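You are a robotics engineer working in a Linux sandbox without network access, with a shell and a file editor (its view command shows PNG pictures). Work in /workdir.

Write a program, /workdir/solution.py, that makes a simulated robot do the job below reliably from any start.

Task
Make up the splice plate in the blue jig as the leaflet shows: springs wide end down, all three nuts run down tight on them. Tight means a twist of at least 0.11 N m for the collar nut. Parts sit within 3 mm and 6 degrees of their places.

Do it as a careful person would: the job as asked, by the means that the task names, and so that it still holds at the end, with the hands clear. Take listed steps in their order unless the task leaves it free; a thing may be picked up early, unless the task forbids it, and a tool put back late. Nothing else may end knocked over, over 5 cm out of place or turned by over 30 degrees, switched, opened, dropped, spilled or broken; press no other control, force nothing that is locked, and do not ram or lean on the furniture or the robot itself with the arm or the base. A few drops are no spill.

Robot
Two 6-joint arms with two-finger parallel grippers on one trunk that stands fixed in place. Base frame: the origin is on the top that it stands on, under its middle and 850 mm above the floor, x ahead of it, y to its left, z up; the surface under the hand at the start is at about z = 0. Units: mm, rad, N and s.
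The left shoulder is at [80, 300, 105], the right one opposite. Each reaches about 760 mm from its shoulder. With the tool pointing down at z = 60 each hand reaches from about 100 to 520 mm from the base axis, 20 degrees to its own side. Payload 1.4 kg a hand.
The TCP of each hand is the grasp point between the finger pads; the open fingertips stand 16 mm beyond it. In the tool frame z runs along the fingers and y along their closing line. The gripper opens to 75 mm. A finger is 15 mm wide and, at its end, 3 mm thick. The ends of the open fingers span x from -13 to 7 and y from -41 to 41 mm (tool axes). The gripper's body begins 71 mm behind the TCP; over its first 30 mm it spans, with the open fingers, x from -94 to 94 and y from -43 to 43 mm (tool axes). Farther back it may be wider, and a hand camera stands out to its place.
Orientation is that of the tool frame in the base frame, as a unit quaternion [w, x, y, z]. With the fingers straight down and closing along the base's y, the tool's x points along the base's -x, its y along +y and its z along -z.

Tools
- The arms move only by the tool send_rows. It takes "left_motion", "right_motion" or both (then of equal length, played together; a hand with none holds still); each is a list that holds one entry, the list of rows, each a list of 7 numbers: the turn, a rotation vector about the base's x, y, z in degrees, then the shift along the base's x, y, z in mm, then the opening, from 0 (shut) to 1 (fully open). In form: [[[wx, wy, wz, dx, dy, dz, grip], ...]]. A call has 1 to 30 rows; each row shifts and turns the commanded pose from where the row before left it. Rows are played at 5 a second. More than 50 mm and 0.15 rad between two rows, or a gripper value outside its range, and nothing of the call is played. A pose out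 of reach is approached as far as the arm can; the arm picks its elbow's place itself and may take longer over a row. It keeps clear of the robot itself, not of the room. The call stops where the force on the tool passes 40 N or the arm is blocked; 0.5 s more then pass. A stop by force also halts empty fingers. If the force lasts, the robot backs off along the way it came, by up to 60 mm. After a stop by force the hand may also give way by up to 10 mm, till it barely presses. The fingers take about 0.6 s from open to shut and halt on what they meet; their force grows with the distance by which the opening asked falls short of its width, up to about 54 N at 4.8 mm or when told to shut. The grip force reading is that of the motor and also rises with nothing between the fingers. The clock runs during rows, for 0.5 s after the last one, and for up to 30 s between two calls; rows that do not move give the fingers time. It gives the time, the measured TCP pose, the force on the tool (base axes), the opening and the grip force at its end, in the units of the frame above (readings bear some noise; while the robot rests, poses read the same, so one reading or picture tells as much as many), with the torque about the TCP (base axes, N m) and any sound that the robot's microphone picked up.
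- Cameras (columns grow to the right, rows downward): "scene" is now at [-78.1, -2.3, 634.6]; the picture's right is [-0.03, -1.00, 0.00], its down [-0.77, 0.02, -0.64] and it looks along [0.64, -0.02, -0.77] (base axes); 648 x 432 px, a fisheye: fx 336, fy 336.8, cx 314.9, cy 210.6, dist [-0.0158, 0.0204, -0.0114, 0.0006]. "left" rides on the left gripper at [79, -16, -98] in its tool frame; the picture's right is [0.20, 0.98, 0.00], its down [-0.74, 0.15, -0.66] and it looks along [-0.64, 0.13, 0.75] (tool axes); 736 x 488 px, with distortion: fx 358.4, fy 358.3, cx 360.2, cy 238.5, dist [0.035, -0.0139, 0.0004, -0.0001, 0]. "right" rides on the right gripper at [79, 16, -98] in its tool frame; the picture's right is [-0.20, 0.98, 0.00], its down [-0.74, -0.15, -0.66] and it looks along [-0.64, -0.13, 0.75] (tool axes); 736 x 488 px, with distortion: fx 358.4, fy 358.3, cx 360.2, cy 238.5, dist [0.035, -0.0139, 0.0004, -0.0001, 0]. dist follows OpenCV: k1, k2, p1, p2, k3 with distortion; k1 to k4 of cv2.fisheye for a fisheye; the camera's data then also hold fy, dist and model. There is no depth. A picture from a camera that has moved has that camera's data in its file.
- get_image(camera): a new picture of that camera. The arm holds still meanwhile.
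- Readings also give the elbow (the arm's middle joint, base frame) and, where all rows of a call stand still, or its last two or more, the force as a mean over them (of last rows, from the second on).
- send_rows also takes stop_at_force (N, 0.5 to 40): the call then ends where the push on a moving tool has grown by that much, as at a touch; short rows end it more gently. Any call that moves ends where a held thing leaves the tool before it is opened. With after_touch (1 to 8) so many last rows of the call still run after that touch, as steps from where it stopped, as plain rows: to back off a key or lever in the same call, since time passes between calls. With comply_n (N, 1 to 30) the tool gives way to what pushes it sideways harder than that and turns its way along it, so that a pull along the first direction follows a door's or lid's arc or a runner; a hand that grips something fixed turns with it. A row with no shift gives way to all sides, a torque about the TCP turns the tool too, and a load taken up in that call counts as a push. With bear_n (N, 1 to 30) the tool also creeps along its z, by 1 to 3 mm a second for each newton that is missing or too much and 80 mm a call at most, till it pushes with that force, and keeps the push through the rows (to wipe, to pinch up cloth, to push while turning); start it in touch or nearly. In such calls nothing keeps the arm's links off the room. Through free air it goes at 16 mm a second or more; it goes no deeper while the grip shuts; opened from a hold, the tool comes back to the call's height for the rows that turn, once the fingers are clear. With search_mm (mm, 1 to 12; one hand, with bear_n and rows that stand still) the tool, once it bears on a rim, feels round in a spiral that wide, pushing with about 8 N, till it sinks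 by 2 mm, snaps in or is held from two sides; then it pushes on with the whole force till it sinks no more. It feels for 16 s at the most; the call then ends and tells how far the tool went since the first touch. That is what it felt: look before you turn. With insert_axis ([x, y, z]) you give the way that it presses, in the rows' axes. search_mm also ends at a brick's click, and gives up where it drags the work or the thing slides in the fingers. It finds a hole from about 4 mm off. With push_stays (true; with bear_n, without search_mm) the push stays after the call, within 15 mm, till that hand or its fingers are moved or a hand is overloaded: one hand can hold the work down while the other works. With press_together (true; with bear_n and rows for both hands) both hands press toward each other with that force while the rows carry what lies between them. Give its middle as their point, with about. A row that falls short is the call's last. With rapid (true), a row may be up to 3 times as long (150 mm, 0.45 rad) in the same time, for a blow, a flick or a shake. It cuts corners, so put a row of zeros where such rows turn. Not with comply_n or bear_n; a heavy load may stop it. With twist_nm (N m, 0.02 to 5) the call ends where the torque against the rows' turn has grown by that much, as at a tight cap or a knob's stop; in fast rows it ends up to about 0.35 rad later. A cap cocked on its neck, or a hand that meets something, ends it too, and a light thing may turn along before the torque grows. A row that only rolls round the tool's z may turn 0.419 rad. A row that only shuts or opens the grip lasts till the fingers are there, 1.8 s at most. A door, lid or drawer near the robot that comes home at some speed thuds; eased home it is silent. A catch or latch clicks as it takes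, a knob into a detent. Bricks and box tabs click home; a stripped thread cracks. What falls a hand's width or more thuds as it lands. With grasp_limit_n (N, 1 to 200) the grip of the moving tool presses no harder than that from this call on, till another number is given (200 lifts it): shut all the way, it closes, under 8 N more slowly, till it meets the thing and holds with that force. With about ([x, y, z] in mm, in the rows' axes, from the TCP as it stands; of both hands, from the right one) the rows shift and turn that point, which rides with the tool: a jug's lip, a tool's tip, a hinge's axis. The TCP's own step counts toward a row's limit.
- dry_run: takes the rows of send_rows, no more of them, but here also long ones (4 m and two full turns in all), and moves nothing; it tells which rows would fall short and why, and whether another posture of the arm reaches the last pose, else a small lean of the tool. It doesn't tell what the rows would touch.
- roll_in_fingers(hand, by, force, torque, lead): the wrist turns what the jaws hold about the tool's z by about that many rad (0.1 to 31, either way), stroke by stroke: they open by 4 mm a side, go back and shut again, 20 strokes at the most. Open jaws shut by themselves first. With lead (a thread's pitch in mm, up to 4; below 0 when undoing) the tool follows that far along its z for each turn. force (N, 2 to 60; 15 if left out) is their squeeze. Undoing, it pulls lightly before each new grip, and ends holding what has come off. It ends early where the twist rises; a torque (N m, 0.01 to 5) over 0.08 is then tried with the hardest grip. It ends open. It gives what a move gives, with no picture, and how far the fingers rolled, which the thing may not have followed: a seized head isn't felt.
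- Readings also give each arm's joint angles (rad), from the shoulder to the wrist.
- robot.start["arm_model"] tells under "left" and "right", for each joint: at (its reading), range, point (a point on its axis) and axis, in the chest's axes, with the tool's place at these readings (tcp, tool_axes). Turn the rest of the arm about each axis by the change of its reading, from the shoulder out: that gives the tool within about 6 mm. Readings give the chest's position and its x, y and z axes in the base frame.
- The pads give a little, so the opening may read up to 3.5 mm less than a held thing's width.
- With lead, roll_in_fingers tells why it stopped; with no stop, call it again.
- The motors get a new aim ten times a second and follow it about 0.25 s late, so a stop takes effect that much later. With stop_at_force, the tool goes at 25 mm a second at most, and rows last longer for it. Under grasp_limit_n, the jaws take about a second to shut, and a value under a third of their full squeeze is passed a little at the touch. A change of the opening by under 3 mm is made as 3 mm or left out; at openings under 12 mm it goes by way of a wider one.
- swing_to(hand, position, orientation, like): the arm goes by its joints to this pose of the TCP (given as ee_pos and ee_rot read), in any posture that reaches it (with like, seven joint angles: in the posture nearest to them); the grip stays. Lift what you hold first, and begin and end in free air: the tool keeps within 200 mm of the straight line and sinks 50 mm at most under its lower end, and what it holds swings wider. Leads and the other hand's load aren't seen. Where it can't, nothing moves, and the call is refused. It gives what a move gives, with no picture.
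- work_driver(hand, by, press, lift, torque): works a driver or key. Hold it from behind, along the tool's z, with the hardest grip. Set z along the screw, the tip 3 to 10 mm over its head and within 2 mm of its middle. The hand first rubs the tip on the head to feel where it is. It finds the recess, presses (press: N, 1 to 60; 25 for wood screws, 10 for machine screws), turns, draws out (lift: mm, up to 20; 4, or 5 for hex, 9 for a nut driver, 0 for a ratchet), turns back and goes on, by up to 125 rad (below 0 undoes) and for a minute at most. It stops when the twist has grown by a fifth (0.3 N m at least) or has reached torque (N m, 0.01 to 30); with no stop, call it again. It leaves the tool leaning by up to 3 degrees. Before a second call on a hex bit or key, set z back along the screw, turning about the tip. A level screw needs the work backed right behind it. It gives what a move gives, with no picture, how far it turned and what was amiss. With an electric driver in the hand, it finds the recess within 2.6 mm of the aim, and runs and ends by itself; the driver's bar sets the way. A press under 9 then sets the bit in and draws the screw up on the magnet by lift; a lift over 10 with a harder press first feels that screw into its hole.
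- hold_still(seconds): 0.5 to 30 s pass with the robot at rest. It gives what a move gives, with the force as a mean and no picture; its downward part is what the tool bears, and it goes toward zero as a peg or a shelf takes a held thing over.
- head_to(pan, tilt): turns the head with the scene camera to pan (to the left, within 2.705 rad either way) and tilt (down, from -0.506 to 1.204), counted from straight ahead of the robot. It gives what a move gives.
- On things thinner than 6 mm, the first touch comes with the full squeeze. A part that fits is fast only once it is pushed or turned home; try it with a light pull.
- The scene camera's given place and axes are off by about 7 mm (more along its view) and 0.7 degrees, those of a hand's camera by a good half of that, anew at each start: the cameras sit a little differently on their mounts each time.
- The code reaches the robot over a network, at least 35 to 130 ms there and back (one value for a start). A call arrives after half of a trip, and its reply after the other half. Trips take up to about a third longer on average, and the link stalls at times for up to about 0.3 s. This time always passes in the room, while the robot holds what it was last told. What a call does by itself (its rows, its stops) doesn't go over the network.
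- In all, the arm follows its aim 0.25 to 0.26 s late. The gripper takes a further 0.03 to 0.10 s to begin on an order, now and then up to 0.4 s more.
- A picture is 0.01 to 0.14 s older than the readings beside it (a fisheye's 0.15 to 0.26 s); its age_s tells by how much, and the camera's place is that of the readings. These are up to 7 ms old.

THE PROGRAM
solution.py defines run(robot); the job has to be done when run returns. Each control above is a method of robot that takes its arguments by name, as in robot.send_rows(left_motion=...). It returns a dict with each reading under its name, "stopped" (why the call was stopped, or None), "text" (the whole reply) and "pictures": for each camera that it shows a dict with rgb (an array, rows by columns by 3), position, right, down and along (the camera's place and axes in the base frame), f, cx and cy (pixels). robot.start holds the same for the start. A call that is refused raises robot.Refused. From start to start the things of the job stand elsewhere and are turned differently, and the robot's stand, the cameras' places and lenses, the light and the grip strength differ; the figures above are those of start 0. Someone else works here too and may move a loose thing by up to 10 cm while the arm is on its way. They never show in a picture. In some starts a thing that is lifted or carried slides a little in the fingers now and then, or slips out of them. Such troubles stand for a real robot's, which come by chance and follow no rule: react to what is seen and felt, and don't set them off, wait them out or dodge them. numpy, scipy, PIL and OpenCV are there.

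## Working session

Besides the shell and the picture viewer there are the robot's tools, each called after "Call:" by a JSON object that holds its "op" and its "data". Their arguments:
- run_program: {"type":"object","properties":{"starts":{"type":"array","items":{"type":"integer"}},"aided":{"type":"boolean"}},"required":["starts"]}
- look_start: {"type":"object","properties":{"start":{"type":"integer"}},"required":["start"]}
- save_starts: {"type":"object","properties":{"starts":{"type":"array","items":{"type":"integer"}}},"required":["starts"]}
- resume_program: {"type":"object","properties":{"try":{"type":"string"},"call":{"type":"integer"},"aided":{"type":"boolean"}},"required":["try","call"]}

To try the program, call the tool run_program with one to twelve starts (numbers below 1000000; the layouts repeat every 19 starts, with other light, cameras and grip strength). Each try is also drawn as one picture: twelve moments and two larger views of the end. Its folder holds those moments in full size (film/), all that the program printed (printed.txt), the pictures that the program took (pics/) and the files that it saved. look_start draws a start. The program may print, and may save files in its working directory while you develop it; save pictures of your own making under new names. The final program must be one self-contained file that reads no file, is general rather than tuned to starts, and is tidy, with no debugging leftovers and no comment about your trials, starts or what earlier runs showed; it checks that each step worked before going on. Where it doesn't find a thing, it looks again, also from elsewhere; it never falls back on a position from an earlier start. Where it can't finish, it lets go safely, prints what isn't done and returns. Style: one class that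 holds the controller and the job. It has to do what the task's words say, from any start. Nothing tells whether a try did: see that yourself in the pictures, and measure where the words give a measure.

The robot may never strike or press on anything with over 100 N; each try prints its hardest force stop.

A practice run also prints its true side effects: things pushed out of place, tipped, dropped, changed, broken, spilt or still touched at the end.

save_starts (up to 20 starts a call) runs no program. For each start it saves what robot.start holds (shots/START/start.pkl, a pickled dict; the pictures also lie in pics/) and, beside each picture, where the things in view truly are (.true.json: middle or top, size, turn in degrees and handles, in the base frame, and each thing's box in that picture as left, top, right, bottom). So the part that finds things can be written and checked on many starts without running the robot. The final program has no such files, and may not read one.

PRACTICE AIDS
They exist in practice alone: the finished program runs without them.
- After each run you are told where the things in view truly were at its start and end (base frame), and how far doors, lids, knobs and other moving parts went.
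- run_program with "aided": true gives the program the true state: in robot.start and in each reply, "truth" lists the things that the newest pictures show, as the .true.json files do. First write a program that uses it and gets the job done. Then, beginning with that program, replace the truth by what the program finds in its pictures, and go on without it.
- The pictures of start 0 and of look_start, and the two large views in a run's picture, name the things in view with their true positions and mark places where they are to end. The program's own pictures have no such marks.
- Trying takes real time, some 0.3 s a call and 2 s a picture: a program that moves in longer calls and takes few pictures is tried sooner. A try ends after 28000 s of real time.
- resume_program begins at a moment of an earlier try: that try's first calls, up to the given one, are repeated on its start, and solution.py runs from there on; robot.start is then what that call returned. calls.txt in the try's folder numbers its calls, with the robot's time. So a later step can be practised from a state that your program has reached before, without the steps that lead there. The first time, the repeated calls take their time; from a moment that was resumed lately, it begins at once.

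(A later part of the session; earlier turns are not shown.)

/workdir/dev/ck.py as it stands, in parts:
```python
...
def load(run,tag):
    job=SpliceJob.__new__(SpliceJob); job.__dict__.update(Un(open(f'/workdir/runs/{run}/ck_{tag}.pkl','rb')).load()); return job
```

```bash
cd /workdir/runs; for s in 38 40; do echo == $s; grep -n "" 014_start$s/dev.txt | sed -n '/ATTEMPT plate/,$p' | cut -c1-210 | head -95; done
```

```text
== 38
67: 167 t254 ATTEMPT plate 0.0 cpu 50
68: 167 t254  plan plate 0.0 ('left', 'lean', 0, 'lvl', 3, 'bite', 6, 'open', 67, 'direct')
69: 169 t260  locate 0.82 plate [  0.2 292.5  26.7] lean 0.2 yaw 90 | true [  0. 293.  27.] tilt 0 yaw -90.0
70: 169 t260  plan plate 0.0 ('left', 'lean', 0, 'lvl', 3, 'bite', 6, 'open', 67, 'direct')
71: 171 t262  locate 0.74 plate [ -0.1 292.7  26.5] lean 0.8 yaw 90 | true [  0. 293.  27.] tilt 0 yaw -90.0
72: 175 t266  adv 4 short 0.5 miss [-0.2 -0.3  0.5] F [-0.2, -0.8, 1.0]
73: 176 t268  width 47.7
74: 180 t279  load 0.62 d [ 0. -0.  0.  0. -0.  0.] plate [  0.2  -4.2 115.2] lean 0.2 yaw -90 | true [ -1.  -5. 114.] tilt 2 yaw 90.0 jump [0.8 0.1 0.3]
75: 186 t284  adv 6 short 0.3 miss [ 0.8 -0.2  0.3] F [1.5, -3.0, -4.0]
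76: 187 t284  load 0.64 d [ 0. -0. -0.  0.  0.  0.] plate [ 0.4 -0.3 88.2] lean 0.3 yaw -90 | true [-1. -2. 87.] tilt 2 yaw 90.0 jump [-0.4 -0.1 -0.2]
77: 193 t290  adv 6 short -0.3 miss [-0.2 -0.3 -0.3] F [2.8, -2.7, -3.7]
78: 199 t295  adv 6 short -0.3 miss [-0.1 -0.1 -0.3] F [-0.3, 0.2, -3.1]
79: 200 t295  load 0.76 d [ 0. -0.  0.  0. -0.  0.] plate [ 0.2  0.4 45.9] lean 0.5 yaw -90 | true [ 0. -1. 46.] tilt 2 yaw 90.0 jump [ 0.3 -0.  -0.8]
80: 209 t304  adv 5 short 10.2 miss [ 0.4  0.3 10.7] F [-2.0, 3.2, -3.7]
81: 212 t309  let go plate [ 0.5  0.3 40.7] lean 0.2 yaw -90 | true [ 0. -1. 40.] tilt 0 yaw 90.0
82: 213 t309  seat 0.74 plate [ 0.5 -0.9 40. ] lean 0.3 yaw 90 | true [ 0. -1. 40.] tilt 0 yaw 90.0
83: 213 t309 FITTED plate 0.0 [('plate', [0, -1, 40], 0, 90), ('bolt', [0, 0, 52], 0, 91)]
84:CHECKPOINT washer100 214
85: 214 t310 ATTEMPT washer 100.0 cpu 52
86: 214 t310  plan washer 100.0 ('left', 'lean', -10, 'lvl', 1.5, 'bite', 4, 'open', 55, 'direct')
87: 216 t316  locate 0.75 washer [  -0.3 -254.9   22.7] lean 0.8 yaw 6 | true [   0. -255.   23.] tilt 0 yaw -90.0
88: 216 t316  plan washer 100.0 ('left', 'lean', -10, 'lvl', 1.5, 'bite', 4, 'open', 55, 'direct')
89: 218 t318  locate 0.63 washer [  -0.4 -254.7   21.7] lean 0.1 yaw 0 | true [   0. -255.   23.] tilt 0 yaw -90.0
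90: 221 t321  adv 3 short -0.8 miss [-0.6  1.6 -0.9] F [0.3, -4.5, 1.1]
91: 222 t324  width 35.0
92: 226 t334  load 0.65 d [-3.  0.  5. -0. -1. -0.] washer [  4.3 101.5 103.5] lean 1.2 yaw 150 | true [  3. 102. 107.] tilt 2 yaw 59.0 jump [ 0.3 -0.7  0.9]
93: 226 t334  bolt False bolt [  0.6 100.2  52. ] lean 0.4 yaw 89 | true [  0. 100.  52.] tilt 0 yaw 90.0
94: 230 t338  adv 4 short 0.5 miss [-0.  -0.6  0.5] F [0.2, -0.4, 1.3]
95: 231 t338  load 0.62 d [-0. -0.  0. -0. -1. -0.] washer [  0.7 100.3  86.5] lean 0.5 yaw 150 | true [ -1. 100.  89.] tilt 1 yaw 59.0 jump [ 0.5  0.7 -0.4]
96: 239 t345  adv 8 short 0.5 miss [-0.2  0.1  0.5] F [1.7, -2.0, 0.2]
97: 244 t350  adv 5 short -0.8 miss [ 0.1 -0.7 -0.8] F [2.0, -2.0, -0.4]
98: 245 t350  load 0.63 d [ 0.  0.  0. -0.  1. -0.] washer [-0.6 99.6 51.5] lean 1.0 yaw 150 | true [ -1. 100.  54.] tilt 1 yaw 59.0 jump [-0.4  0.4  0.8]
99: 253 t358  adv 6 short 9.8 miss [-0.2  0.5 10.2] F [-3.1, 0.9, 3.8]
100: 256 t362  let go washer [ -0.2 100.5  44.7] lean 0.0 yaw 150 | true [  0. 102.  44.] tilt 0 yaw 58.0
101: 257 t362  seat 0.68 washer [ -0.7 102.2  44.5] lean 0.1 yaw 90 | true [  0. 102.  44.] tilt 0 yaw 58.0
102: 257 t362 ATTEMPT washer 100.0 cpu 54
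103: 257 t362  plan washer 100.0 ('left', 'lean', 0, 'lvl', 1.5, 'bite', 4, 'open', 55, 'direct')
104: 259 t365  locate 0.39 washer [ -0.5 102.1  44.5] lean 0.1 yaw -0 | true [  0. 102.  44.] tilt 0 yaw 58.0
105: 259 t365  plan washer 100.0 ('left', 'lean', 0, 'lvl', 1.5, 'bite', 4, 'open', 55, 'direct')
106: 261 t367  locate 0.33 washer [ -0.3 102.8  43.8] lean 0.1 yaw 0 | true [  0. 102.  44.] tilt 0 yaw 58.0
107: 265 t371  adv 4 short 2.6 miss [ 0.2 -1.1  2.8] F [2.2, -0.6, 7.7]
108: 266 t374  width 35.0
109: 266 t374  adv 0 short -7.7 miss [-0.8  1.3 -7.7] F [0.3, 0.9, 6.1]
110: 267 t374  load 0.58 d [ 2. -0. -0. -0. 12.  0.] washer [ -1.9 102.3  44.2] lean 12.1 yaw 0 | true [ -1. 102.  44.] tilt 0 yaw 58.0 jump [0.5 1.  0.3]
111: 273 t381  adv 3 short 11.3 miss [ 0.3 -0.5 11.5] F [0.5, 0.5, 3.1]
112: 276 t386  let go washer [ 0.4 99.6 46. ] lean 0.3 yaw 0 | true [  2. 101.  44.] tilt 0 yaw 58.0
113: 277 t386  seat 0.47 washer [  0.8 101.5  44.5] lean 0.1 yaw 90 | true [  2. 101.  44.] tilt 0 yaw 58.0
114: 277 t386 FITTED washer 100.0 [('washer', [2, 101, 44], 0, 58), ('bolt', [0, 100, 52], 0, 90)]
115:CHECKPOINT washer0 278
116: 278 t388 ATTEMPT washer 0.0 cpu 55
117: 278 t388  plan washer 0.0 ('right', 'lean', -5, 'lvl', 1.5, 'bite', 4, 'open', 55, 'direct')
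118: 281 t394  locate 0.72 washer [  -1.4 -321.    23. ] lean 1.6 yaw 6 | true [   0. -320.   23.] tilt 0 yaw -90.0
119: 281 t394  plan washer 0.0 ('right', 'lean', -5, 'lvl', 1.5, 'bite', 4, 'open', 55, 'direct')
120: 283 t397  locate 0.73 washer [  -0.1 -321.1   22.2] lean 0.1 yaw -0 | true [   0. -320.   23.] tilt 0 yaw -90.0
121: 286 t400  adv 3 short -0.6 miss [ 0.6 -0.8 -0.6] F [3.0, 0.7, -0.1]
122: 287 t403  width 34.7
123: 291 t412  load 0.55 d [-0.  0.  0. -0.  1. -0.] washer [ -3.   -0.8 113.1] lean 5.6 yaw 149 | true [ -3.   1. 111.] tilt 5 yaw 63.0 jump [ 0.9  0.4 -0.4]
124: 291 t412  bolt True bolt [ 0.4 -0.3 52. ] lean 0.0 yaw 90 | true [ 0.  0. 52.] tilt 0 yaw 91.0
125: 297 t418  adv 6 short 0.3 miss [ 0.5 -1.   0.3] F [-1.3, -0.5, 1.1]
126: 298 t418  load 0.54 d [ 0.  0.  0. -0.  1. -0.] washer [ 1.2 -1.3 88.8] lean 0.8 yaw 150 | true [ 0.  0. 85.] tilt 1 yaw 64.0 jump [0.3 0.1 2.1]
127: 305 t426  adv 7 short -0.7 miss [-0.1 -0.3 -0.7] F [1.9, 5.6, 1.4]
128: 310 t430  adv 5 short 0.1 miss [-1.   0.1  0.1] F [1.9, 3.3, 1.0]
129: 311 t430  load 0.58 d [-0.  0.  0. -0.  0. -0.] washer [ 1.  -0.3 49.5] lean 0.5 yaw 150 | true [-1.  0. 47.] tilt 2 yaw 64.0 jump [ 2.1 -0.4 -1.8]
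130: 319 t439  adv 4 short 12.9 miss [ 1.3 -0.8 13.4] F [-3.6, -3.9, 0.3]
131: 322 t443  let go washer [ 1.4 -0.8 47.9] lean 0.7 yaw 150 | true [-2.  0. 45.] tilt 0 yaw 64.0
132: 323 t443  seat 0.79 washer [-2.2  0.2 44.5] lean 0.1 yaw 90 | true [-2.  0. 45.] tilt 0 yaw 64.0
133: 323 t443 ATTEMPT washer 0.0 cpu 57
134: 323 t443  plan washer 0.0 ('left', 'lean', 0, 'lvl', 1.5, 'bite', 4, 'open', 55, 'direct')
135: 327 t455  locate 0.35 washer [-2.  -0.9 44. ] lean 0.1 yaw 0 | true [-2.  0. 45.] tilt 0 yaw 64.0
136: 327 t455  plan washer 0.0 ('left', 'lean', 0, 'lvl', 1.5, 'bite', 4, 'open', 55, 'direct')
137: 329 t457  width 54.9
138: 329 t457 TROUBLE RuntimeError('the washer is no longer where it was seen') ['attempt', 'take', 'take', 'locate', 'locate']
139: 332 t465 ATTEMPT washer 0.0 cpu 61
140: 334 t467  seat 0.51 washer [-1.9  0.  44.5] lean 0.1 yaw 90 | true [-2.  0. 45.] tilt 0 yaw 64.0
141: 334 t467 search [-1.99 -0.85 42.55] []
142: 334 t467 searched; missing []
143: 334 t467  plan washer 0.0 ('left', 'lean', 0, 'lvl', 1.5, 'bite', 4, 'open', 55, 'direct')
144: 336 t471 TROUBLE RuntimeError('the washer is no longer where it was seen') ['attempt', 'approach', 'locate', 'locate']
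145: 336 t471 ATTEMPT washer 0.0 cpu 61
146: 338 t474  seat 0.56 washer [-1.9 -0.3 44.5] lean 0.0 yaw 90 | true [-2.  0. 45.] tilt 0 yaw 64.0
147: 338 t474 search [-1.91  0.01 43.  ] []
148: 338 t474 searched; missing []
149: 338 t474  plan washer 0.0 ('left', 'lean', 0, 'lvl', 1.5, 'bite', 4, 'open', 55, 'direct')
150: 340 t478  locate 0.37 washer [-1.9  0.5 44.5] lean 0.1 yaw 0 | true [-2.  0. 45.] tilt 0 yaw 64.0
151: 340 t478  plan washer 0.0 ('left', 'lean', 0, 'lvl', 1.5, 'bite', 4, 'open', 55, 'direct')
152: 342 t481  width 53.9
153: 342 t481 TROUBLE RuntimeError('the washer is no longer where it was seen') ['attempt', 'take', 'take', 'locate', 'locate']
154: 345 t486 ATTEMPT washer 0.0 cpu 62
155: 347 t489  seat 0.54 washer [-1.8  0.5 44.5] lean 0.0 yaw 90 | true [-2.  0. 45.] tilt 0 yaw 64.0
156: 347 t489 search [-1.92  0.47 42.95] []
157: 347 t489 searched; missing []
158: 347 t489  plan washer 0.0 ('left', 'lean', 0, 'lvl', 1.5, 'bite', 4, 'open', 55, 'direct')
159: 349 t493  locate 0.34 washer [-2.   0.8 44.6] lean 0.0 yaw -0 | true [-2.  0. 45.] tilt 0 yaw 64.0
160: 349 t493  plan washer 0.0 ('left', 'lean', 0, 'lvl', 1.5, 'bite', 4, 'open', 55, 'direct')
161: 351 t495  width 53.9
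== 40
81: 191 t330 ATTEMPT plate 0.0 cpu 86
82: 191 t330  plan plate 0.0 ('left', 'lean', 0, 'lvl', 3, 'bite', 6, 'open', 67, 'direct')
83: 193 t335  locate 0.81 plate [ -0.8 293.   27.1] lean 0.9 yaw 90 | true [  0. 293.  27.] tilt 0 yaw -90.0
84: 193 t335  plan plate 0.0 ('left', 'lean', 0, 'lvl', 3, 'bite', 6, 'open', 67, 'direct')
85: 195 t337  locate 0.83 plate [ -0.8 292.7  26.8] lean 1.5 yaw 90 | true [  0. 293.  27.] tilt 0 yaw -90.0
86: 200 t342  adv 5 short -0.8 miss [-0.7 -0.4 -0.8] F [2.5, 0.5, 1.1]
87: 201 t344  width 47.8
88: 205 t354  load 0.69 d [-1. -0.  6.  0. -0. -0.] plate [  0.8  -6.8 108. ] lean 0.6 yaw -90 | true [  0.  -9. 105.] tilt 1 yaw 90.0 jump [ 1.9  0.9 -0. ]
89: 210 t359  adv 5 short 0.0 miss [ 0.8 -0.2  0. ] F [3.3, -6.9, -4.0]
90: 211 t359  load 0.67 d [-0. -0. -0.  0.  0. -0.] plate [ 0.5 -1.  88. ] lean 0.2 yaw -90 | true [ 0. -2. 84.] tilt 1 yaw 90.0 jump [-0.3 -0.7 -0.2]
91: 219 t366  adv 8 short -0.7 miss [ 0.  -0.  -0.7] F [3.2, -4.5, -4.3]
92: 226 t372  adv 7 short -0.4 miss [ 0.7  0.1 -0.4] F [-2.0, 2.2, -5.0]
93: 227 t372  load 0.77 d [ 1. -0.  0.  0. -0.  0.] plate [-0.1  0.3 44.7] lean 0.0 yaw -90 | true [ 0. -1. 44.] tilt 1 yaw 90.0 jump [-0.8 -0.3 -1.9]
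94: 231 t376  adv 4 short 10.2 miss [-1.  -0.2 10.6] F [-0.4, 2.4, -1.5]
95: 234 t381  let go plate [-1.  -0.3 40.6] lean 0.2 yaw -90 | true [ 0. -1. 40.] tilt 0 yaw 90.0
96: 235 t381  seat 0.66 plate [-0.4 -1.  40. ] lean 0.6 yaw 90 | true [ 0. -1. 40.] tilt 0 yaw 90.0
97: 235 t381 FITTED plate 0.0 [('plate', [0, -1, 40], 0, 90), ('bolt', [0, 0, 52], 0, -90)]
98:CHECKPOINT washer100 236
99: 236 t382 ATTEMPT washer 100.0 cpu 88
100: 236 t382  plan washer 100.0 ('right', 'lean', 0, 'lvl', 1.5, 'bite', 4, 'open', 55, 'direct')
101: 239 t390  locate 0.75 washer [   0.2 -254.7   22.1] lean 0.1 yaw 0 | true [   0. -255.   23.] tilt 0 yaw -90.0
102: 239 t390  plan washer 100.0 ('right', 'lean', 0, 'lvl', 1.5, 'bite', 4, 'open', 55, 'direct')
103: 241 t392  locate 0.69 washer [   0.6 -253.7   22.4] lean 0.1 yaw 0 | true [   0. -255.   23.] tilt 0 yaw -90.0
104: 245 t396  adv 4 short -0.3 miss [ 0.4  0.7 -0.3] F [-2.4, -0.8, 0.5]
105: 246 t398  width 34.2
106: 249 t404  load 0.51 d [ 0.  0.  0.  0.  3. -0.] washer [ -1.3  98.1 112.9] lean 11.7 yaw -29 | true [ -2.  99. 113.] tilt 11 yaw -119.0 jump [ 0.2 -2.  -1.7]
107: 249 t404  bolt True bolt [-0.8 99.7 52. ] lean 0.1 yaw 90 | true [  0. 100.  52.] tilt 0 yaw 90.0
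108:   SHORT 252 right hand out of reach, approached as far as the arm can: row 1 (row 1: joint 4 at its end (1 is at the shoulder); short by 5.0 mm and 0.035 rad)
109:   SHORT 254 right hand out of reach, approached as far as the arm can: row 1 (row 1: joint 4 at its end (1 is at the shoulder); short by 3.0 mm and 0.017 rad)
110:   SHORT 256 right hand out of reach, approached as far as the arm can: row 1 (row 1: joint 4 at its end (1 is at the shoulder); short by 4.0 mm and 0.017 rad)
111: 257 t411  adv 8 short -1.2 miss [-1.4 -1.8 -1.2] F [-3.9, -5.9, -2.5]
112: 258 t411  load 0.58 d [-0. -0. -0.  0.  0. -0.] washer [-1.3 98.4 86. ] lean 0.9 yaw -30 | true [-2. 99. 86.] tilt 3 yaw -120.0 jump [0.8 0.5 0.7]
113:   SHORT 261 right hand out of reach, approached as far as the arm can: row 1 (row 1: joint 4 at its end (1 is at the shoulder); short by 3.0 mm and 0.017 rad)
114: 266 t418  adv 8 short 0.2 miss [-1.2 -0.9  0.2] F [1.0, 2.1, 1.0]
115: 269 t421  adv 3 short 0.3 miss [ 0.7 -0.6  0.3] F [0.9, 1.8, 0.0]
116: 270 t421  load 0.56 d [-1. -0.  3. -0. -1.  0.] washer [-0.2 99.2 47.9] lean 1.0 yaw -30 | true [ -2. 100.  51.] tilt 3 yaw -120.0 jump [-2.   1.2 -1.4]
117: 278 t429  adv 5 short 9.2 miss [-0.   1.1 10.8] F [-3.5, -5.3, -1.5]
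118: 281 t433  let go washer [ -0.  101.3  45.3] lean 0.7 yaw -30 | true [  0. 102.  44.] tilt 0 yaw -120.0
119: 282 t433  seat 0.68 washer [ -0.  102.3  44.5] lean 0.1 yaw 90 | true [  0. 102.  44.] tilt 0 yaw -120.0
120: 282 t433 ATTEMPT washer 100.0 cpu 90
121: 282 t433  plan washer 100.0 ('left', 'lean', 0, 'lvl', 1.5, 'bite', 4, 'open', 55, 'direct')
122: 285 t442  locate 0.36 washer [  0.  103.2  44.1] lean 0.0 yaw 0 | true [  0. 102.  44.] tilt 0 yaw -120.0
123: 285 t442  plan washer 100.0 ('left', 'lean', 0, 'lvl', 1.5, 'bite', 4, 'open', 55, 'direct')
124: 287 t445  locate 0.33 washer [  0.6 103.7  43.1] lean 0.2 yaw -0 | true [  0. 102.  44.] tilt 0 yaw -120.0
125: 291 t448  adv 4 short 3.3 miss [-0.7 -0.3  3.8] F [1.0, -1.3, 4.8]
126: 292 t451  width 35.1
127: 292 t451  adv 0 short -8.3 miss [ 1.   3.  -8.3] F [-2.8, 2.1, 3.5]
128: 293 t451  load 0.62 d [ 1.  0.  6.  0. 14. -0.] washer [  1.7 103.6  37.7] lean 14.1 yaw -0 | true [  0. 103.  44.] tilt 0 yaw -120.0 jump [1.1 0.6 0.6]
129: 303 t462  adv 6 short 5.8 miss [0.8 0.3 6.2] F [-1.4, 2.9, -0.7]
130: 306 t464  adv 3 short 5.2 miss [-0.  -0.7  5.9] F [-0.4, 3.7, 3.4]
131: 309 t469  let go washer [ 0.  99.4 40.4] lean 0.2 yaw 0 | true [-3. 99. 44.] tilt 0 yaw -120.0
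132: 310 t469  seat 0.58 washer [ -3.5 100.   44.5] lean 0.2 yaw 90 | true [-3. 99. 44.] tilt 0 yaw -120.0
133: 310 t469 ATTEMPT washer 100.0 cpu 91
134: 310 t469  plan washer 100.0 ('left', 'lean', 0, 'lvl', 1.5, 'bite', 4, 'open', 55, 'direct')
135: 312 t471  locate 0.35 washer [-3.3 99.5 44.4] lean 0.1 yaw -0 | true [-3. 99. 44.] tilt 0 yaw -120.0
136: 312 t471  plan washer 100.0 ('left', 'lean', 0, 'lvl', 1.5, 'bite', 4, 'open', 55, 'direct')
137: 314 t474  width 55.1
138: 314 t474 TROUBLE RuntimeError('the washer is no longer where it was seen') ['attempt', 'take', 'take', 'locate', 'locate']
139: 317 t481 ATTEMPT washer 100.0 cpu 95
140: 319 t484  seat 0.52 washer [-3.1 99.7 44.5] lean 0.0 yaw 90 | true [-3. 99. 44.] tilt 0 yaw -120.0
141: 319 t484 search [-3.27 99.49 42.86] []
142: 319 t484 searched; missing []
143: 319 t484  plan washer 100.0 ('left', 'lean', 0, 'lvl', 1.5, 'bite', 1.2, 'open', 55, 'direct')
144: 321 t486 TROUBLE RuntimeError('the washer is no longer where it was seen') ['attempt', 'approach', 'locate', 'locate']
145: 321 t486 ATTEMPT washer 100.0 cpu 95
146: 323 t488  seat 0.51 washer [-1.1 98.2 44.5] lean 0.0 yaw 90 | true [-3. 99. 44.] tilt 0 yaw -120.0
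147: 323 t488 search [-3.09 99.75 43.  ] []
148: 323 t488 searched; missing []
149: 323 t488  plan washer 100.0 ('left', 'lean', 0, 'lvl', 1.5, 'bite', 1.2, 'open', 55, 'direct')
150: 325 t490  locate 0.33 washer [-1.8 98.7 44.1] lean 0.1 yaw -0 | true [-3. 99. 44.] tilt 0 yaw -120.0
151: 325 t490  plan washer 100.0 ('left', 'lean', 0, 'lvl', 1.5, 'bite', 1.2, 'open', 55, 'direct')
152: 327 t493  width 54.0
153: 327 t493 TROUBLE RuntimeError('the washer is no longer where it was seen') ['attempt', 'take', 'take', 'locate', 'locate']
154: 330 t502 ATTEMPT washer 100.0 cpu 101
155: 332 t503  seat 0.59 washer [-1.8 98.8 44.5] lean 0.0 yaw 90 | true [-3. 99. 44.] tilt 0 yaw -120.0
156: 332 t503 search [-1.81 98.68 42.64] []
157: 332 t503 searched; missing []
158: 332 t503  plan washer 100.0 ('left', 'lean', 0, 'lvl', 1.5, 'bite', 1.2, 'open', 55, 'direct')
159: 334 t505 TROUBLE RuntimeError('the washer is no longer where it was seen') ['attempt', 'approach', 'locate', 'locate']
160: 334 t505 ATTEMPT washer 100.0 cpu 103
161: 336 t508  seat 0.60 washer [-3.  99.7 44.5] lean 0.1 yaw 90 | true [-3. 99. 44.] tilt 0 yaw -120.0
162: 336 t508 search [-1.8  98.79 43.  ] []
163: 336 t508 searched; missing []
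164: 336 t508  plan washer 100.0 ('left', 'lean', 0, 'lvl', 1.5, 'bite', 4, 'open', 55, 'direct')
165: 338 t512  locate 0.36 washer [-3.  99.4 44. ] lean 0.0 yaw 0 | true [-3. 99. 44.] tilt 0 yaw -120.0
166: 338 t512  plan washer 100.0 ('left', 'lean', 0, 'lvl', 1.5, 'bite', 4, 'open', 55, 'direct')
167: 340 t514  width 53.9
168: 340 t514 TROUBLE RuntimeError('the washer is no longer where it was seen') ['attempt', 'take', 'take', 'locate', 'locate']
169: 343 t522 ATTEMPT washer 100.0 cpu 107
170: 345 t524  seat 0.57 washer [-3.  99.5 44.5] lean 0.0 yaw 90 | true [-3. 99. 44.] tilt 0 yaw -120.0
171: 345 t524 search [-2.99 99.42 42.54] []
172: 345 t524 searched; missing []
173: 345 t524  plan washer 100.0 ('left', 'lean', 0, 'lvl', 1.5, 'bite', 1.2, 'open', 55, 'direct')
174: 347 t526 TROUBLE RuntimeError('the washer is no longer where it was seen') ['attempt', 'approach', 'locate', 'locate']
175: 347 t526 ATTEMPT washer 100.0 cpu 110
```

```bash
cd /workdir/dev; cat tr.py; cat > mv.py <<'E'
# mv.py name run.. : calls at which a true part (by name) moves
import pickle,sys,numpy as np
JIGS={0:(280,100),1:(280,100),2:(280,0),3:(280,100),4:(230,50),5:(280,500),6:(230,150),7:(280,50),8:(230,100),9:(280,150),10:(280,100),11:(280,150),12:(230,100),13:(230,0),14:(230,200),15:(230,50),16:(280,150),17:(280,100),18:(280,200)}
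name=sys.argv[1]
for run in sys.argv[2:]:
    J=np.array([*JIGS[int(run.split('start')[-1])%19],0]); L=pickle.load(open(f'../runs/{run}/log.pkl','rb')); last=None; D=open(f'../runs/{run}/dev.txt').read().split('\n')
    print('==',run)
    for n,i,k,e,_ in L:
        T=[t for t in e.get('truth') or [] if t['name'].endswith(name)]
        if T:
            c=(np.array(T[0]['centre'])-J).astype(int).tolist()
            if c!=last and abs(c[1])<10 and c[2]<42:
                nxt=[l for l in D if l[:4].strip().isdigit() and int(l[:4])>=i]; att=[l for l in D if 'ATTEMPT' in l and int(l[:4])<=i]
                rows=(k.get('left_motion') or k.get('right_motion') or [[[]]])[0]
                print(i,c,n,len(rows),np.round(rows[0],1).tolist(),'|',att[-1].split()[3:5],'|',nxt[0][:60] if nxt else '')
            last=c
E
python mv.py plate 014_start44 014_start46 014_start49 014_start54 014_start56 014_start51 014_start38 | cut -c1-200
```

```text
# tr.py run side name n0 n1 : truth of nearest thing of that name to the tool, per call, in read tool frame too
import pickle,sys,numpy as np
from scipy.spatial.transform import Rotation as Ro
np.set_printoptions(linewidth=200,suppress=True,precision=1)
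run,side,nm,a,b=sys.argv[1],{'l':'left','r':'right'}[sys.argv[2]],sys.argv[3],int(sys.argv[4]),int(sys.argv[5])
for name,n,k,e,_ in pickle.load(open(f'/workdir/runs/{run}/log.pkl','rb')):
    if a<=n<=b and side+'_ee_pos' in e:
        p=np.array(e[side+'_ee_pos']); q=e[side+'_ee_rot']; R=Ro.from_quat([*q[1:],q[0]]).as_matrix()
        T=[t for t in e.get('truth',[]) if nm in t['name'] and 'tilt' in t]; t=min(T,key=lambda t:np.linalg.norm(t['centre']-p)) if T else None
        yaw=np.degrees(np.arctan2(-R[1,0],-R[0,0]))
        print(n,'%.0f'%e['time_s'],p,'yaw %.0f'%yaw,'F',np.array(e[side+'_wrist_force']),'w',e[side+'_width'],t and ('| %s tilt %s yaw %.0f rel %s %.0f'%(np.array(t['centre']).astype(int),t['tilt'],t['yaw'],(t['centre']-p)@R,(t['yaw']-yaw+180)%360-180)),e['stopped'] or '')
== 014_start44
289 [-1, 1, 40] send_rows 1 [0.0, 0.0, -0.0, 0.0, -0.2, -2.5, 0.0] | ['plate', '0.0'] |  291 t522  adv 5 short 9.5 miss [-0.   1.4 10. ] F [0.0, 1.7
330 [-1, -2, 40] send_rows 3 [0.0, 0.0, 0.0, 0.0, 0.0, 0.0, 0.6] | ['washer', '100.0'] |  332 t569  let go washer [ -0.2 100.   49.8] lean 0.2 yaw -3
371 [-1, -1, 40] send_rows 3 [0.0, 0.0, 0.0, 0.0, 0.0, 0.0, 0.7] | ['washer', '0.0'] |  373 t624  let go washer [ 0.7  0.1 50. ] lean 0.1 yaw 135 |
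661 [0, -1, 40] send_rows 17 [0.5, 0.5, 15.1, -0.4, 0.1, -0.1, 0.5] | ['nut', '100.0'] |  662 t966  nut dz -1.2 dyaw 11 nut [ 0.3 99.7 83.2] lean 0.1
679 [0, -2, 40] send_rows 17 [-0.2, -0.7, -15.2, -0.2, -0.2, 0.1, 0.0] | ['nut', '100.0'] |  679 t1003  roll -243 True tool [-0.1 99.4 95.1] w 20.2 F [1
== 014_start46
252 [0, -2, 40] send_rows 1 [-0.0, 0.0, 0.0, -0.1, 0.1, -2.5, 0.0] | ['plate', '0.0'] |  254 t510  adv 5 short 10.9 miss [ 0.9 -0.2 11.2] F [-0.6, -
301 [0, -1, 40] send_rows 3 [0.0, 0.0, 0.0, 0.0, 0.0, 0.0, 0.7] | ['washer', '100.0'] |  303 t564  let go washer [  0.1 100.2  50.9] lean 0.3 yaw 13
420 [0, 3, 40] send_rows 3 [0.0, 0.0, 0.0, 0.0, 0.0, 0.0, 0.0] | ['washer', '-100.0'] |  420 t706  width 35.1
431 [0, 1, 40] send_rows 3 [0.0, 0.0, 0.0, 0.0, 0.0, 0.0, 0.7] | ['washer', '-100.0'] |  433 t718  let go washer [ -0.4 -99.8  45.2] lean 0.2 yaw -0
443 [0, 2, 40] send_rows 3 [0.0, 0.0, 0.0, 0.0, 0.0, 0.0, 0.0] | ['washer', '-100.0'] |  443 t729  width 34.8
445 [0, 3, 40] send_rows 2 [0.1, -0.5, -0.3, 0.5, 1.6, 3.0, 0.0] | ['washer', '-100.0'] |  453 t737  adv 5 short 9.0 miss [-0.8 -0.4  9.5] F [-2.9, -3
451 [0, 2, 40] send_rows 1 [0.1, -0.1, 0.1, -0.0, 0.5, -2.5, 0.0] | ['washer', '-100.0'] |  453 t737  adv 5 short 9.0 miss [-0.8 -0.4  9.5] F [-2.9, -3
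735 [-1, 2, 40] send_rows 1 [0.1, -0.0, 0.0, -0.1, 0.3, -2.5, 0.0] | ['nut', '100.0'] |  737 t1065  adv 8 short 4.1 miss [-0.7 -0.2  4.1] F [2.4, 1.
736 [0, 2, 40] send_rows 1 [-0.1, -0.1, -0.1, 0.2, -0.1, -2.5, 0.0] | ['nut', '100.0'] |  737 t1065  adv 8 short 4.1 miss [-0.7 -0.2  4.1] F [2.4, 1.
951 [-1, 2, 40] send_rows 17 [-0.6, 0.4, -15.1, -0.6, -0.6, 0.5, 0.0] | ['nut', '0.0'] |  951 t1444  roll -242 True tool [-0.9 -0.3 95.4] w 20.3 F [2
952 [0, 2, 40] send_rows 3 [0.0, 0.0, 0.0, 0.0, 0.0, 0.0, 0.5] | ['nut', '0.0'] |  954 t1450  nut dz -1.4 dyaw 1 nut [-0.5  0.1 76.5] lean 0.1
== 014_start49
388 [0, 0, 41] send_rows 1 [0.0, -0.0, -0.0, -0.1, -0.2, -2.5, 0.0] | ['plate', '0.0'] |  390 t645  adv 4 short 11.5 miss [ 0.6  0.  11.6] F [-2.8, 3
389 [0, 0, 40] send_rows 1 [0.0, 0.0, -0.0, -0.1, -0.1, -2.5, 0.0] | ['plate', '0.0'] |  390 t645  adv 4 short 11.5 miss [ 0.6  0.  11.6] F [-2.8, 3
432 [-1, -4, 40] send_rows 3 [0.0, 0.0, 0.0, 0.0, 0.0, 0.0, 0.6] | ['washer', '100.0'] |  434 t692  let go washer [ -0.1 100.4  42.5] lean 0.3 yaw 15
460 [0, -1, 40] send_rows 3 [0.0, 0.0, 0.0, 0.0, 0.0, 0.0, 0.7] | ['washer', '100.0'] |  462 t730  let go washer [ -0.1 100.3  45.3] lean 0.5 yaw 0 
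578 [0, -4, 40] send_rows 3 [0.0, 0.0, 0.0, 0.0, 0.0, 0.0, 0.6] | ['washer', '-100.0'] |  580 t856  let go washer [ -0.8 -99.9  38.7] lean 8.4 yaw 45
883 [-1, -4, 40] send_rows 3 [0.0, 0.0, 0.0, 0.0, 0.0, 0.0, 0.0] | ['nut', '100.0'] |  884 t1261  roll -241 True tool [-0.2 99.  92.7] w 20.2 F [3
891 [0, -4, 40] send_rows 17 [-0.9, -0.1, -15.1, -0.4, 0.3, 0.6, 0.0] | ['nut', '100.0'] |  891 t1274  roll -242 True tool [-0.2 99.  89.7] w 20.2 F [1
964 [0, -3, 40] send_rows 1 [0.2, 0.0, 0.0, 0.3, 0.6, -2.5, 0.0] | ['nut', '0.0'] |  965 t1380  adv 8 short 6.7 miss [-0.6 -0.5  6.7] F [2.4, -2
968 [1, -3, 41] send_rows 17 [0.7, -0.5, 15.0, 0.4, 0.6, 0.7, 0.5] | ['nut', '0.0'] |  969 t1388 TROUBLE RuntimeError('the nut is no longer on its
970 [2, -3, 41] send_rows 3 [0.0, 0.0, 0.0, 0.0, 0.0, 0.0, 0.5] | ['nut', '0.0'] |  972 t1393 ATTEMPT nut 0.0 cpu 216
971 [1, -3, 40] send_rows 5 [-0.0, 0.0, 0.0, 0.1, 0.1, 5.0, 0.5] | ['nut', '0.0'] |  972 t1393 ATTEMPT nut 0.0 cpu 216
984 [0, -3, 40] send_rows 3 [0.0, 0.0, 0.0, 0.0, 0.0, 0.0, 0.0] | ['nut', '0.0'] |  984 t1408  width 19.8
998 [0, -4, 40] send_rows 17 [-0.8, 0.2, -15.0, -0.2, 0.4, 0.5, 0.0] | ['nut', '0.0'] |  998 t1437  roll -241 True tool [ 0.5 -0.5 96.8] w 20.2 F [1
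== 014_start54
290 [1, 0, 40] send_rows 1 [-0.0, -0.0, 0.0, -0.3, -0.1, -2.5, 0.0] | ['plate', '0.0'] |  292 t496  adv 5 short 9.0 miss [1.2 0.2 9.4] F [1.7, -1.8, 
339 [0, -3, 40] send_rows 3 [0.0, 0.0, 0.0, 0.0, 0.0, 0.0, 0.6] | ['washer', '100.0'] |  341 t554  let go washer [ -0.2 101.   44.6] lean 0.1 yaw 15
352 [0, -4, 40] send_rows 1 [-0.0, -0.0, -0.0, 0.0, 0.0, 2.9, 0.7] | ['washer', '100.0'] |  352 t564  adv 6 short 2.5 miss [-1.5 -1.   2.8] F [-1.8, 1.
364 [0, -3, 40] send_rows 3 [0.0, 0.0, 0.0, 0.0, 0.0, 0.0, 0.6] | ['washer', '100.0'] |  366 t580  let go washer [ -0.7 100.1  42.2] lean 0.4 yaw -0
387 [0, -2, 40] send_rows 3 [0.0, 0.0, 0.0, 0.0, 0.0, 0.0, 0.7] | ['washer', '100.0'] |  389 t605  let go washer [-0.7 99.9 43.8] lean 0.0 yaw 0 | t
427 [0, -1, 40] send_rows 2 [0.9, -0.6, -0.1, 1.3, 2.1, 1.6, 0.0] | ['washer', '0.0'] |  434 t654  adv 5 short 16.9 miss [-0.2  2.  18.8] F [-1.0, -
535 [0, -2, 40] send_rows 3 [0.0, 0.0, 0.0, 0.0, 0.0, 0.0, 0.6] | ['washer', '-100.0'] |  537 t781  let go washer [  -0.5 -100.5   49.3] lean 0.4 yaw
822 [1, -2, 40] send_rows 16 [0.1, -0.3, -15.0, -0.1, 0.1, -0.1, 0.0] | ['nut', '100.0'] |  822 t1120  roll -225 True tool [  1.6 100.9  98.6] w 19.9 F
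823 [0, -2, 40] send_rows 3 [0.0, 0.0, 0.0, 0.0, 0.0, 0.0, 0.5] | ['nut', '100.0'] |  825 t1125  nut dz 2.0 dyaw 3 nut [ 0.3 98.6 82.4] lean 0.1 
888 [-1, -2, 40] send_rows 3 [0.0, 0.0, 0.0, 0.0, 0.0, 0.0, 0.4] | ['nut', '100.0'] |  890 t1252 FITTED nut 100.0 [('washer', [2, 100, 44], 0, 60)
944 [0, -2, 40] send_rows 1 [-0.0, -0.0, -0.2, -0.2, 0.1, -2.5, 0.0] | ['nut', '0.0'] |  948 t1332  adv 7 short 6.9 miss [-0.4 -0.8  6.9] F [2.1, -0
971 [-1, -2, 40] send_rows 3 [0.0, 0.0, 0.0, 0.0, 0.0, 0.0, 0.0] | ['nut', '0.0'] |  972 t1381  roll -242 True tool [ 0.8 -0.6 94.5] w 19.9 F [2
972 [0, -2, 40] send_rows 17 [-0.0, -0.4, -15.1, -0.1, 0.1, -0.1, 0.0] | ['nut', '0.0'] |  972 t1381  roll -242 True tool [ 0.8 -0.6 94.5] w 19.9 F [2
978 [-1, -2, 40] send_rows 3 [0.0, 0.0, 0.0, 0.0, 0.0, 0.0, 0.0] | ['nut', '0.0'] |  979 t1395  roll -242 True tool [ 2.  -0.4 96.1] w 17.6 F [3
994 [0, -2, 40] send_rows 17 [-0.0, -0.4, -15.1, -0.1, 0.1, -0.1, 0.0] | ['nut', '0.0'] |  994 t1425  roll -241 True tool [ 1.3 -1.  91.7] w 20.3 F [0
995 [-1, -2, 40] send_rows 3 [0.0, 0.0, 0.0, 0.0, 0.0, 0.0, 0.5] | ['nut', '0.0'] |  997 t1430  nut dz -0.9 dyaw -1 nut [ 0.1 -1.2 74.2] lean 0.
1001 [0, -2, 40] send_rows 17 [-0.0, -0.4, -15.1, -0.1, 0.1, -0.1, 0.0] | ['nut', '0.0'] | 1001 t1439  roll -241 True tool [ 0.7 -1.3 89. ] w 20.3 F [-
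1002 [-1, -2, 40] send_rows 3 [0.0, 0.0, 0.0, 0.0, 0.0, 0.0, 0.5] | ['nut', '0.0'] | 1004 t1444  nut dz 1.9 dyaw 0 nut [ 0.2 -2.3 74.9] lean 0.1 
1008 [0, -2, 40] send_rows 3 [0.0, 0.0, 0.0, 0.0, 0.0, 0.0, 0.0] | ['nut', '0.0'] | 1009 t1453  roll -242 False tool [-1.6  1.1 93.2] w 17.6 F [
1009 [-1, -2, 40] send_rows 17 [-0.0, -0.4, -15.1, -0.1, 0.1, -0.1, 0.0] | ['nut', '0.0'] | 1009 t1453  roll -242 False tool [-1.6  1.1 93.2] w 17.6 F [
1076 [0, -2, 40] send_rows 14 [-0.2, -0.5, -15.3, -0.2, 0.2, -0.2, 0.0] | ['nut', '-100.0'] | 1076 t1555  roll -199 True tool [   1.1 -100.1   96.4] w 19.
1083 [-1, -2, 40] send_rows 15 [-0.1, -0.4, -15.0, -0.1, 0.2, -0.2, 0.0] | ['nut', '-100.0'] | 1083 t1570  roll -211 True tool [  2.2 -99.6  97.7] w 20.3 F
1090 [0, -2, 40] send_rows 17 [-0.1, -0.4, -15.0, -0.1, 0.2, -0.1, 0.0] | ['nut', '-100.0'] | 1090 t1583  roll -240 True tool [   2.9 -100.3   96. ] w 20.
1091 [-1, -2, 40] send_rows 3 [0.0, 0.0, 0.0, 0.0, 0.0, 0.0, 0.5] | ['nut', '-100.0'] | 1093 t1589  nut dz 0.7 dyaw 4 nut [   0.5 -102.5   82.2] lea
1096 [0, -2, 40] send_rows 3 [0.0, 0.0, 0.0, 0.0, 0.0, 0.0, 0.0] | ['nut', '-100.0'] | 1097 t1597  roll -240 True tool [   2.4 -100.5   97.4] w 17.
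1098 [-1, -2, 40] send_rows 3 [0.0, 0.0, 0.0, 0.0, 0.0, 0.0, 0.5] | ['nut', '-100.0'] | 1100 t1602  nut dz -1.1 dyaw 25 nut [   0.7 -101.7   80. ] l
1099 [-1, -3, 40] send_rows 16 [0.2, 0.4, 15.8, -0.1, 0.2, -0.1, 0.5] | ['nut', '-100.0'] | 1100 t1602  nut dz -1.1 dyaw 25 nut [   0.7 -101.7   80. ] l
1104 [-1, -2, 40] send_rows 3 [0.0, 0.0, 0.0, 0.0, 0.0, 0.0, 0.0] | ['nut', '-100.0'] | 1105 t1612  roll -214 True tool [  1.5 -99.8  94.6] w 19.9 F
1111 [0, -2, 40] send_rows 3 [0.0, 0.0, 0.0, 0.0, 0.0, 0.0, 0.0] | ['nut', '-100.0'] | 1112 t1626  roll -240 True tool [   1.7 -100.9   96.1] w 20.
1112 [-1, -2, 40] send_rows 17 [-0.1, -0.4, -15.0, -0.1, 0.2, -0.0, 0.0] | ['nut', '-100.0'] | 1112 t1626  roll -240 True tool [   1.7 -100.9   96.1] w 20.
1113 [-1, -3, 40] send_rows 3 [0.0, 0.0, 0.0, 0.0, 0.0, 0.0, 0.5] | ['nut', '-100.0'] | 1115 t1632  nut dz -1.6 dyaw 5 nut [   0.5 -101.2   77.5] le
1118 [0, -3, 40] send_rows 3 [0.0, 0.0, 0.0, 0.0, 0.0, 0.0, 0.0] | ['nut', '-100.0'] | 1119 t1640  roll -240 True tool [   1.4 -100.5   94.5] w 17.
1119 [-1, -3, 40] send_rows 17 [-0.1, -0.4, -15.0, -0.1, 0.2, -0.0, 0.0] | ['nut', '-100.0'] | 1119 t1640  roll -240 True tool [   1.4 -100.5   94.5] w 17.
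1132 [0, -3, 40] send_rows 3 [0.0, 0.0, 0.0, 0.0, 0.0, 0.0, 0.0] | ['nut', '-100.0'] | 1133 t1669  roll -240 True tool [  -0.3 -100.7   92. ] w 17.
1133 [-1, -3, 40] send_rows 17 [-0.1, -0.4, -15.0, -0.1, 0.2, -0.0, 0.0] | ['nut', '-100.0'] | 1133 t1669  roll -240 True tool [  -0.3 -100.7   92. ] w 17.
1148 [0, -2, 40] send_rows 3 [0.0, 0.0, 0.0, 0.0, 0.0, 0.0, 0.0] | ['nut', '-100.0'] | 1149 t1698  roll -60 False tool [  3.2 -99.9  91.3] w 17.2 F
1149 [-1, -3, 40] send_rows 17 [-0.0, -0.1, -3.7, -0.0, 0.1, -0.0, 0.0] | ['nut', '-100.0'] | 1149 t1698  roll -60 False tool [  3.2 -99.9  91.3] w 17.2 F
== 014_start56
237 [0, 0, 40] send_rows 1 [-0.0, 0.0, 0.0, -0.2, -0.1, -2.5, 0.0] | ['plate', '0.0'] |  238 t360  adv 4 short 9.8 miss [ 0.6  0.7 10.1] F [-0.3, -0
280 [-1, -3, 40] send_rows 3 [0.0, 0.0, 0.0, 0.0, 0.0, 0.0, 0.7] | ['washer', '100.0'] |  282 t410  let go washer [-1.  99.7 47.3] lean 0.0 yaw -30 |
293 [-1, -4, 40] send_rows 3 [0.0, 0.0, 0.0, 0.0, 0.0, 0.0, 0.0] | ['washer', '100.0'] |  293 t422  width 35.0
411 [0, -4, 40] send_rows 3 [0.0, 0.0, 0.0, 0.0, 0.0, 0.0, 0.0] | ['washer', '-100.0'] |  411 t560  width 48.0
522 [-1, -4, 40] send_rows 1 [-0.0, -0.0, 0.0, 0.6, -0.3, -2.5, 0.0] | ['spring', '0.0'] |  523 t683  adv 6 short 10.0 miss [-1.5  0.1 11.2] F [-1.0, 1
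1060 [0, -4, 40] send_rows 3 [0.0, 0.0, 0.0, 0.0, 0.0, 0.0, 0.5] | ['nut', '100.0'] | 1062 t1638  nut dz 1.5 dyaw 14 nut [-0.1 98.7 82.9] lean 0.2
1066 [-1, -4, 40] send_rows 3 [0.0, 0.0, 0.0, 0.0, 0.0, 0.0, 0.0] | ['nut', '100.0'] | 1067 t1647  roll -246 True tool [-0.5 99.1 97.2] w 19.6 F [0
1067 [0, -4, 40] send_rows 17 [0.5, -0.0, -15.4, -0.0, -0.2, -0.5, 0.0] | ['nut', '100.0'] | 1067 t1647  roll -246 True tool [-0.5 99.1 97.2] w 19.6 F [0
1124 [-1, -4, 40] send_rows 17 [0.1, -0.0, -3.7, -0.0, -0.1, -0.1, 0.0] | ['nut', '100.0'] | 1124 t1758  roll -60 False tool [ 0.  99.6 91.4] w 17.3 F [2
1186 [0, -4, 40] send_rows 1 [0.0, -0.0, 0.1, 0.3, -0.0, -2.5, 0.0] | ['nut', '0.0'] | 1187 t1846  adv 9 short 3.1 miss [-2.  -1.1  3.1] F [1.0, 2.
1228 [-1, -4, 40] send_rows 3 [0.0, 0.0, 0.0, 0.0, 0.0, 0.0, 0.0] | ['nut', '0.0'] | 1229 t1934  roll -242 True tool [ 0.8 -1.  91.3] w 20.2 F [3
1229 [0, -4, 40] send_rows 17 [0.5, -0.3, -15.1, -0.1, -0.2, -0.4, 0.0] | ['nut', '0.0'] | 1229 t1934  roll -242 True tool [ 0.8 -1.  91.3] w 20.2 F [3
1236 [-1, -4, 40] send_rows 17 [0.4, -0.4, -15.1, -0.1, -0.2, -0.4, 0.0] | ['nut', '0.0'] | 1236 t1948  roll -242 True tool [-1.3 -0.8 89. ] w 18.7 F [1
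1237 [0, -4, 40] send_rows 3 [0.0, 0.0, 0.0, 0.0, 0.0, 0.0, 0.5] | ['nut', '0.0'] | 1239 t1954  nut dz 1.5 dyaw 21 nut [-0.3 -2.2 74.2] lean 0.1
1241 [-1, -4, 40] send_rows 3 [0.0, 0.0, 0.0, 0.0, 0.0, 0.0, 0.0] | ['nut', '0.0'] | 1242 t1959  roll -244 False tool [-1.9 -4.6 89.3] w 18.6 F [
1242 [0, -4, 40] send_rows 17 [0.4, -0.4, -15.2, -0.1, -0.2, -0.4, 0.0] | ['nut', '0.0'] | 1242 t1959  roll -244 False tool [-1.9 -4.6 89.3] w 18.6 F [
1791 [-1, -4, 40] send_rows 1 [0.1, -0.1, 0.1, 0.0, 0.1, -2.5, 0.0] | ['nut', '-100.0'] | 1791 t3110  adv 4 short 6.1 miss [-1.3 -0.7  6.1] F [3.5, -0
1792 [0, -4, 40] send_rows 14 [0.2, -0.5, -15.0, -0.4, -0.1, -0.4, 0.0] | ['nut', '-100.0'] | 1792 t3113  roll -195 True tool [   1.4 -100.5   99. ] w 19.
== 014_start51
347 [0, -1, 40] send_rows 1 [-0.1, -0.1, 0.0, -0.1, -0.0, -2.5, 0.0] | ['plate', '0.0'] |  349 t496  adv 4 short 10.0 miss [ 0.2  0.4 10.2] F [-0.1, 1
349 [0, 0, 40] send_rows 1 [-0.0, -0.0, -0.0, -0.0, -0.0, 2.4, 0.0] | ['plate', '0.0'] |  349 t496  adv 4 short 10.0 miss [ 0.2  0.4 10.2] F [-0.1, 1
400 [0, -3, 40] send_rows 3 [0.0, 0.0, 0.0, 0.0, 0.0, 0.0, 0.6] | ['washer', '100.0'] |  402 t553  let go washer [-0.2 99.8 41.7] lean 0.3 yaw 30 | 
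465 [0, -2, 40] send_rows 3 [0.0, 0.0, 0.0, 0.0, 0.0, 0.0, 0.0] | ['washer', '100.0'] |  465 t710  width 34.3
475 [0, -3, 40] send_rows 3 [0.0, 0.0, 0.0, 0.0, 0.0, 0.0, 0.6] | ['washer', '100.0'] |  477 t722  let go washer [ -1.2 101.1  44.7] lean 0.1 yaw 0 
604 [0, -4, 40] send_rows 3 [0.0, 0.0, 0.0, 0.0, 0.0, 0.0, 0.7] | ['washer', '-100.0'] |  606 t916  let go washer [ -0.2 -99.5  41.6] lean 0.1 yaw 75
== 014_start38
207 [0, -1, 40] send_rows 1 [0.0, 0.0, 0.0, -0.0, -0.0, -2.5, 0.0] | ['plate', '0.0'] |  209 t304  adv 5 short 10.2 miss [ 0.4  0.3 10.7] F [-2.0, 3
253 [0, 0, 40] send_rows 1 [-0.0, -0.0, -0.0, -0.0, -0.0, 4.4, 0.0] | ['washer', '100.0'] |  253 t358  adv 6 short 9.8 miss [-0.2  0.5 10.2] F [-3.1, 0.
254 [0, 1, 40] send_rows 3 [0.0, 0.0, 0.0, 0.0, 0.0, 0.0, 0.6] | ['washer', '100.0'] |  256 t362  let go washer [ -0.2 100.5  44.7] lean 0.0 yaw 15
274 [0, 3, 40] send_rows 3 [0.0, 0.0, 0.0, 0.0, 0.0, 0.0, 0.7] | ['washer', '100.0'] |  276 t386  let go washer [ 0.4 99.6 46. ] lean 0.3 yaw 0 | t
```

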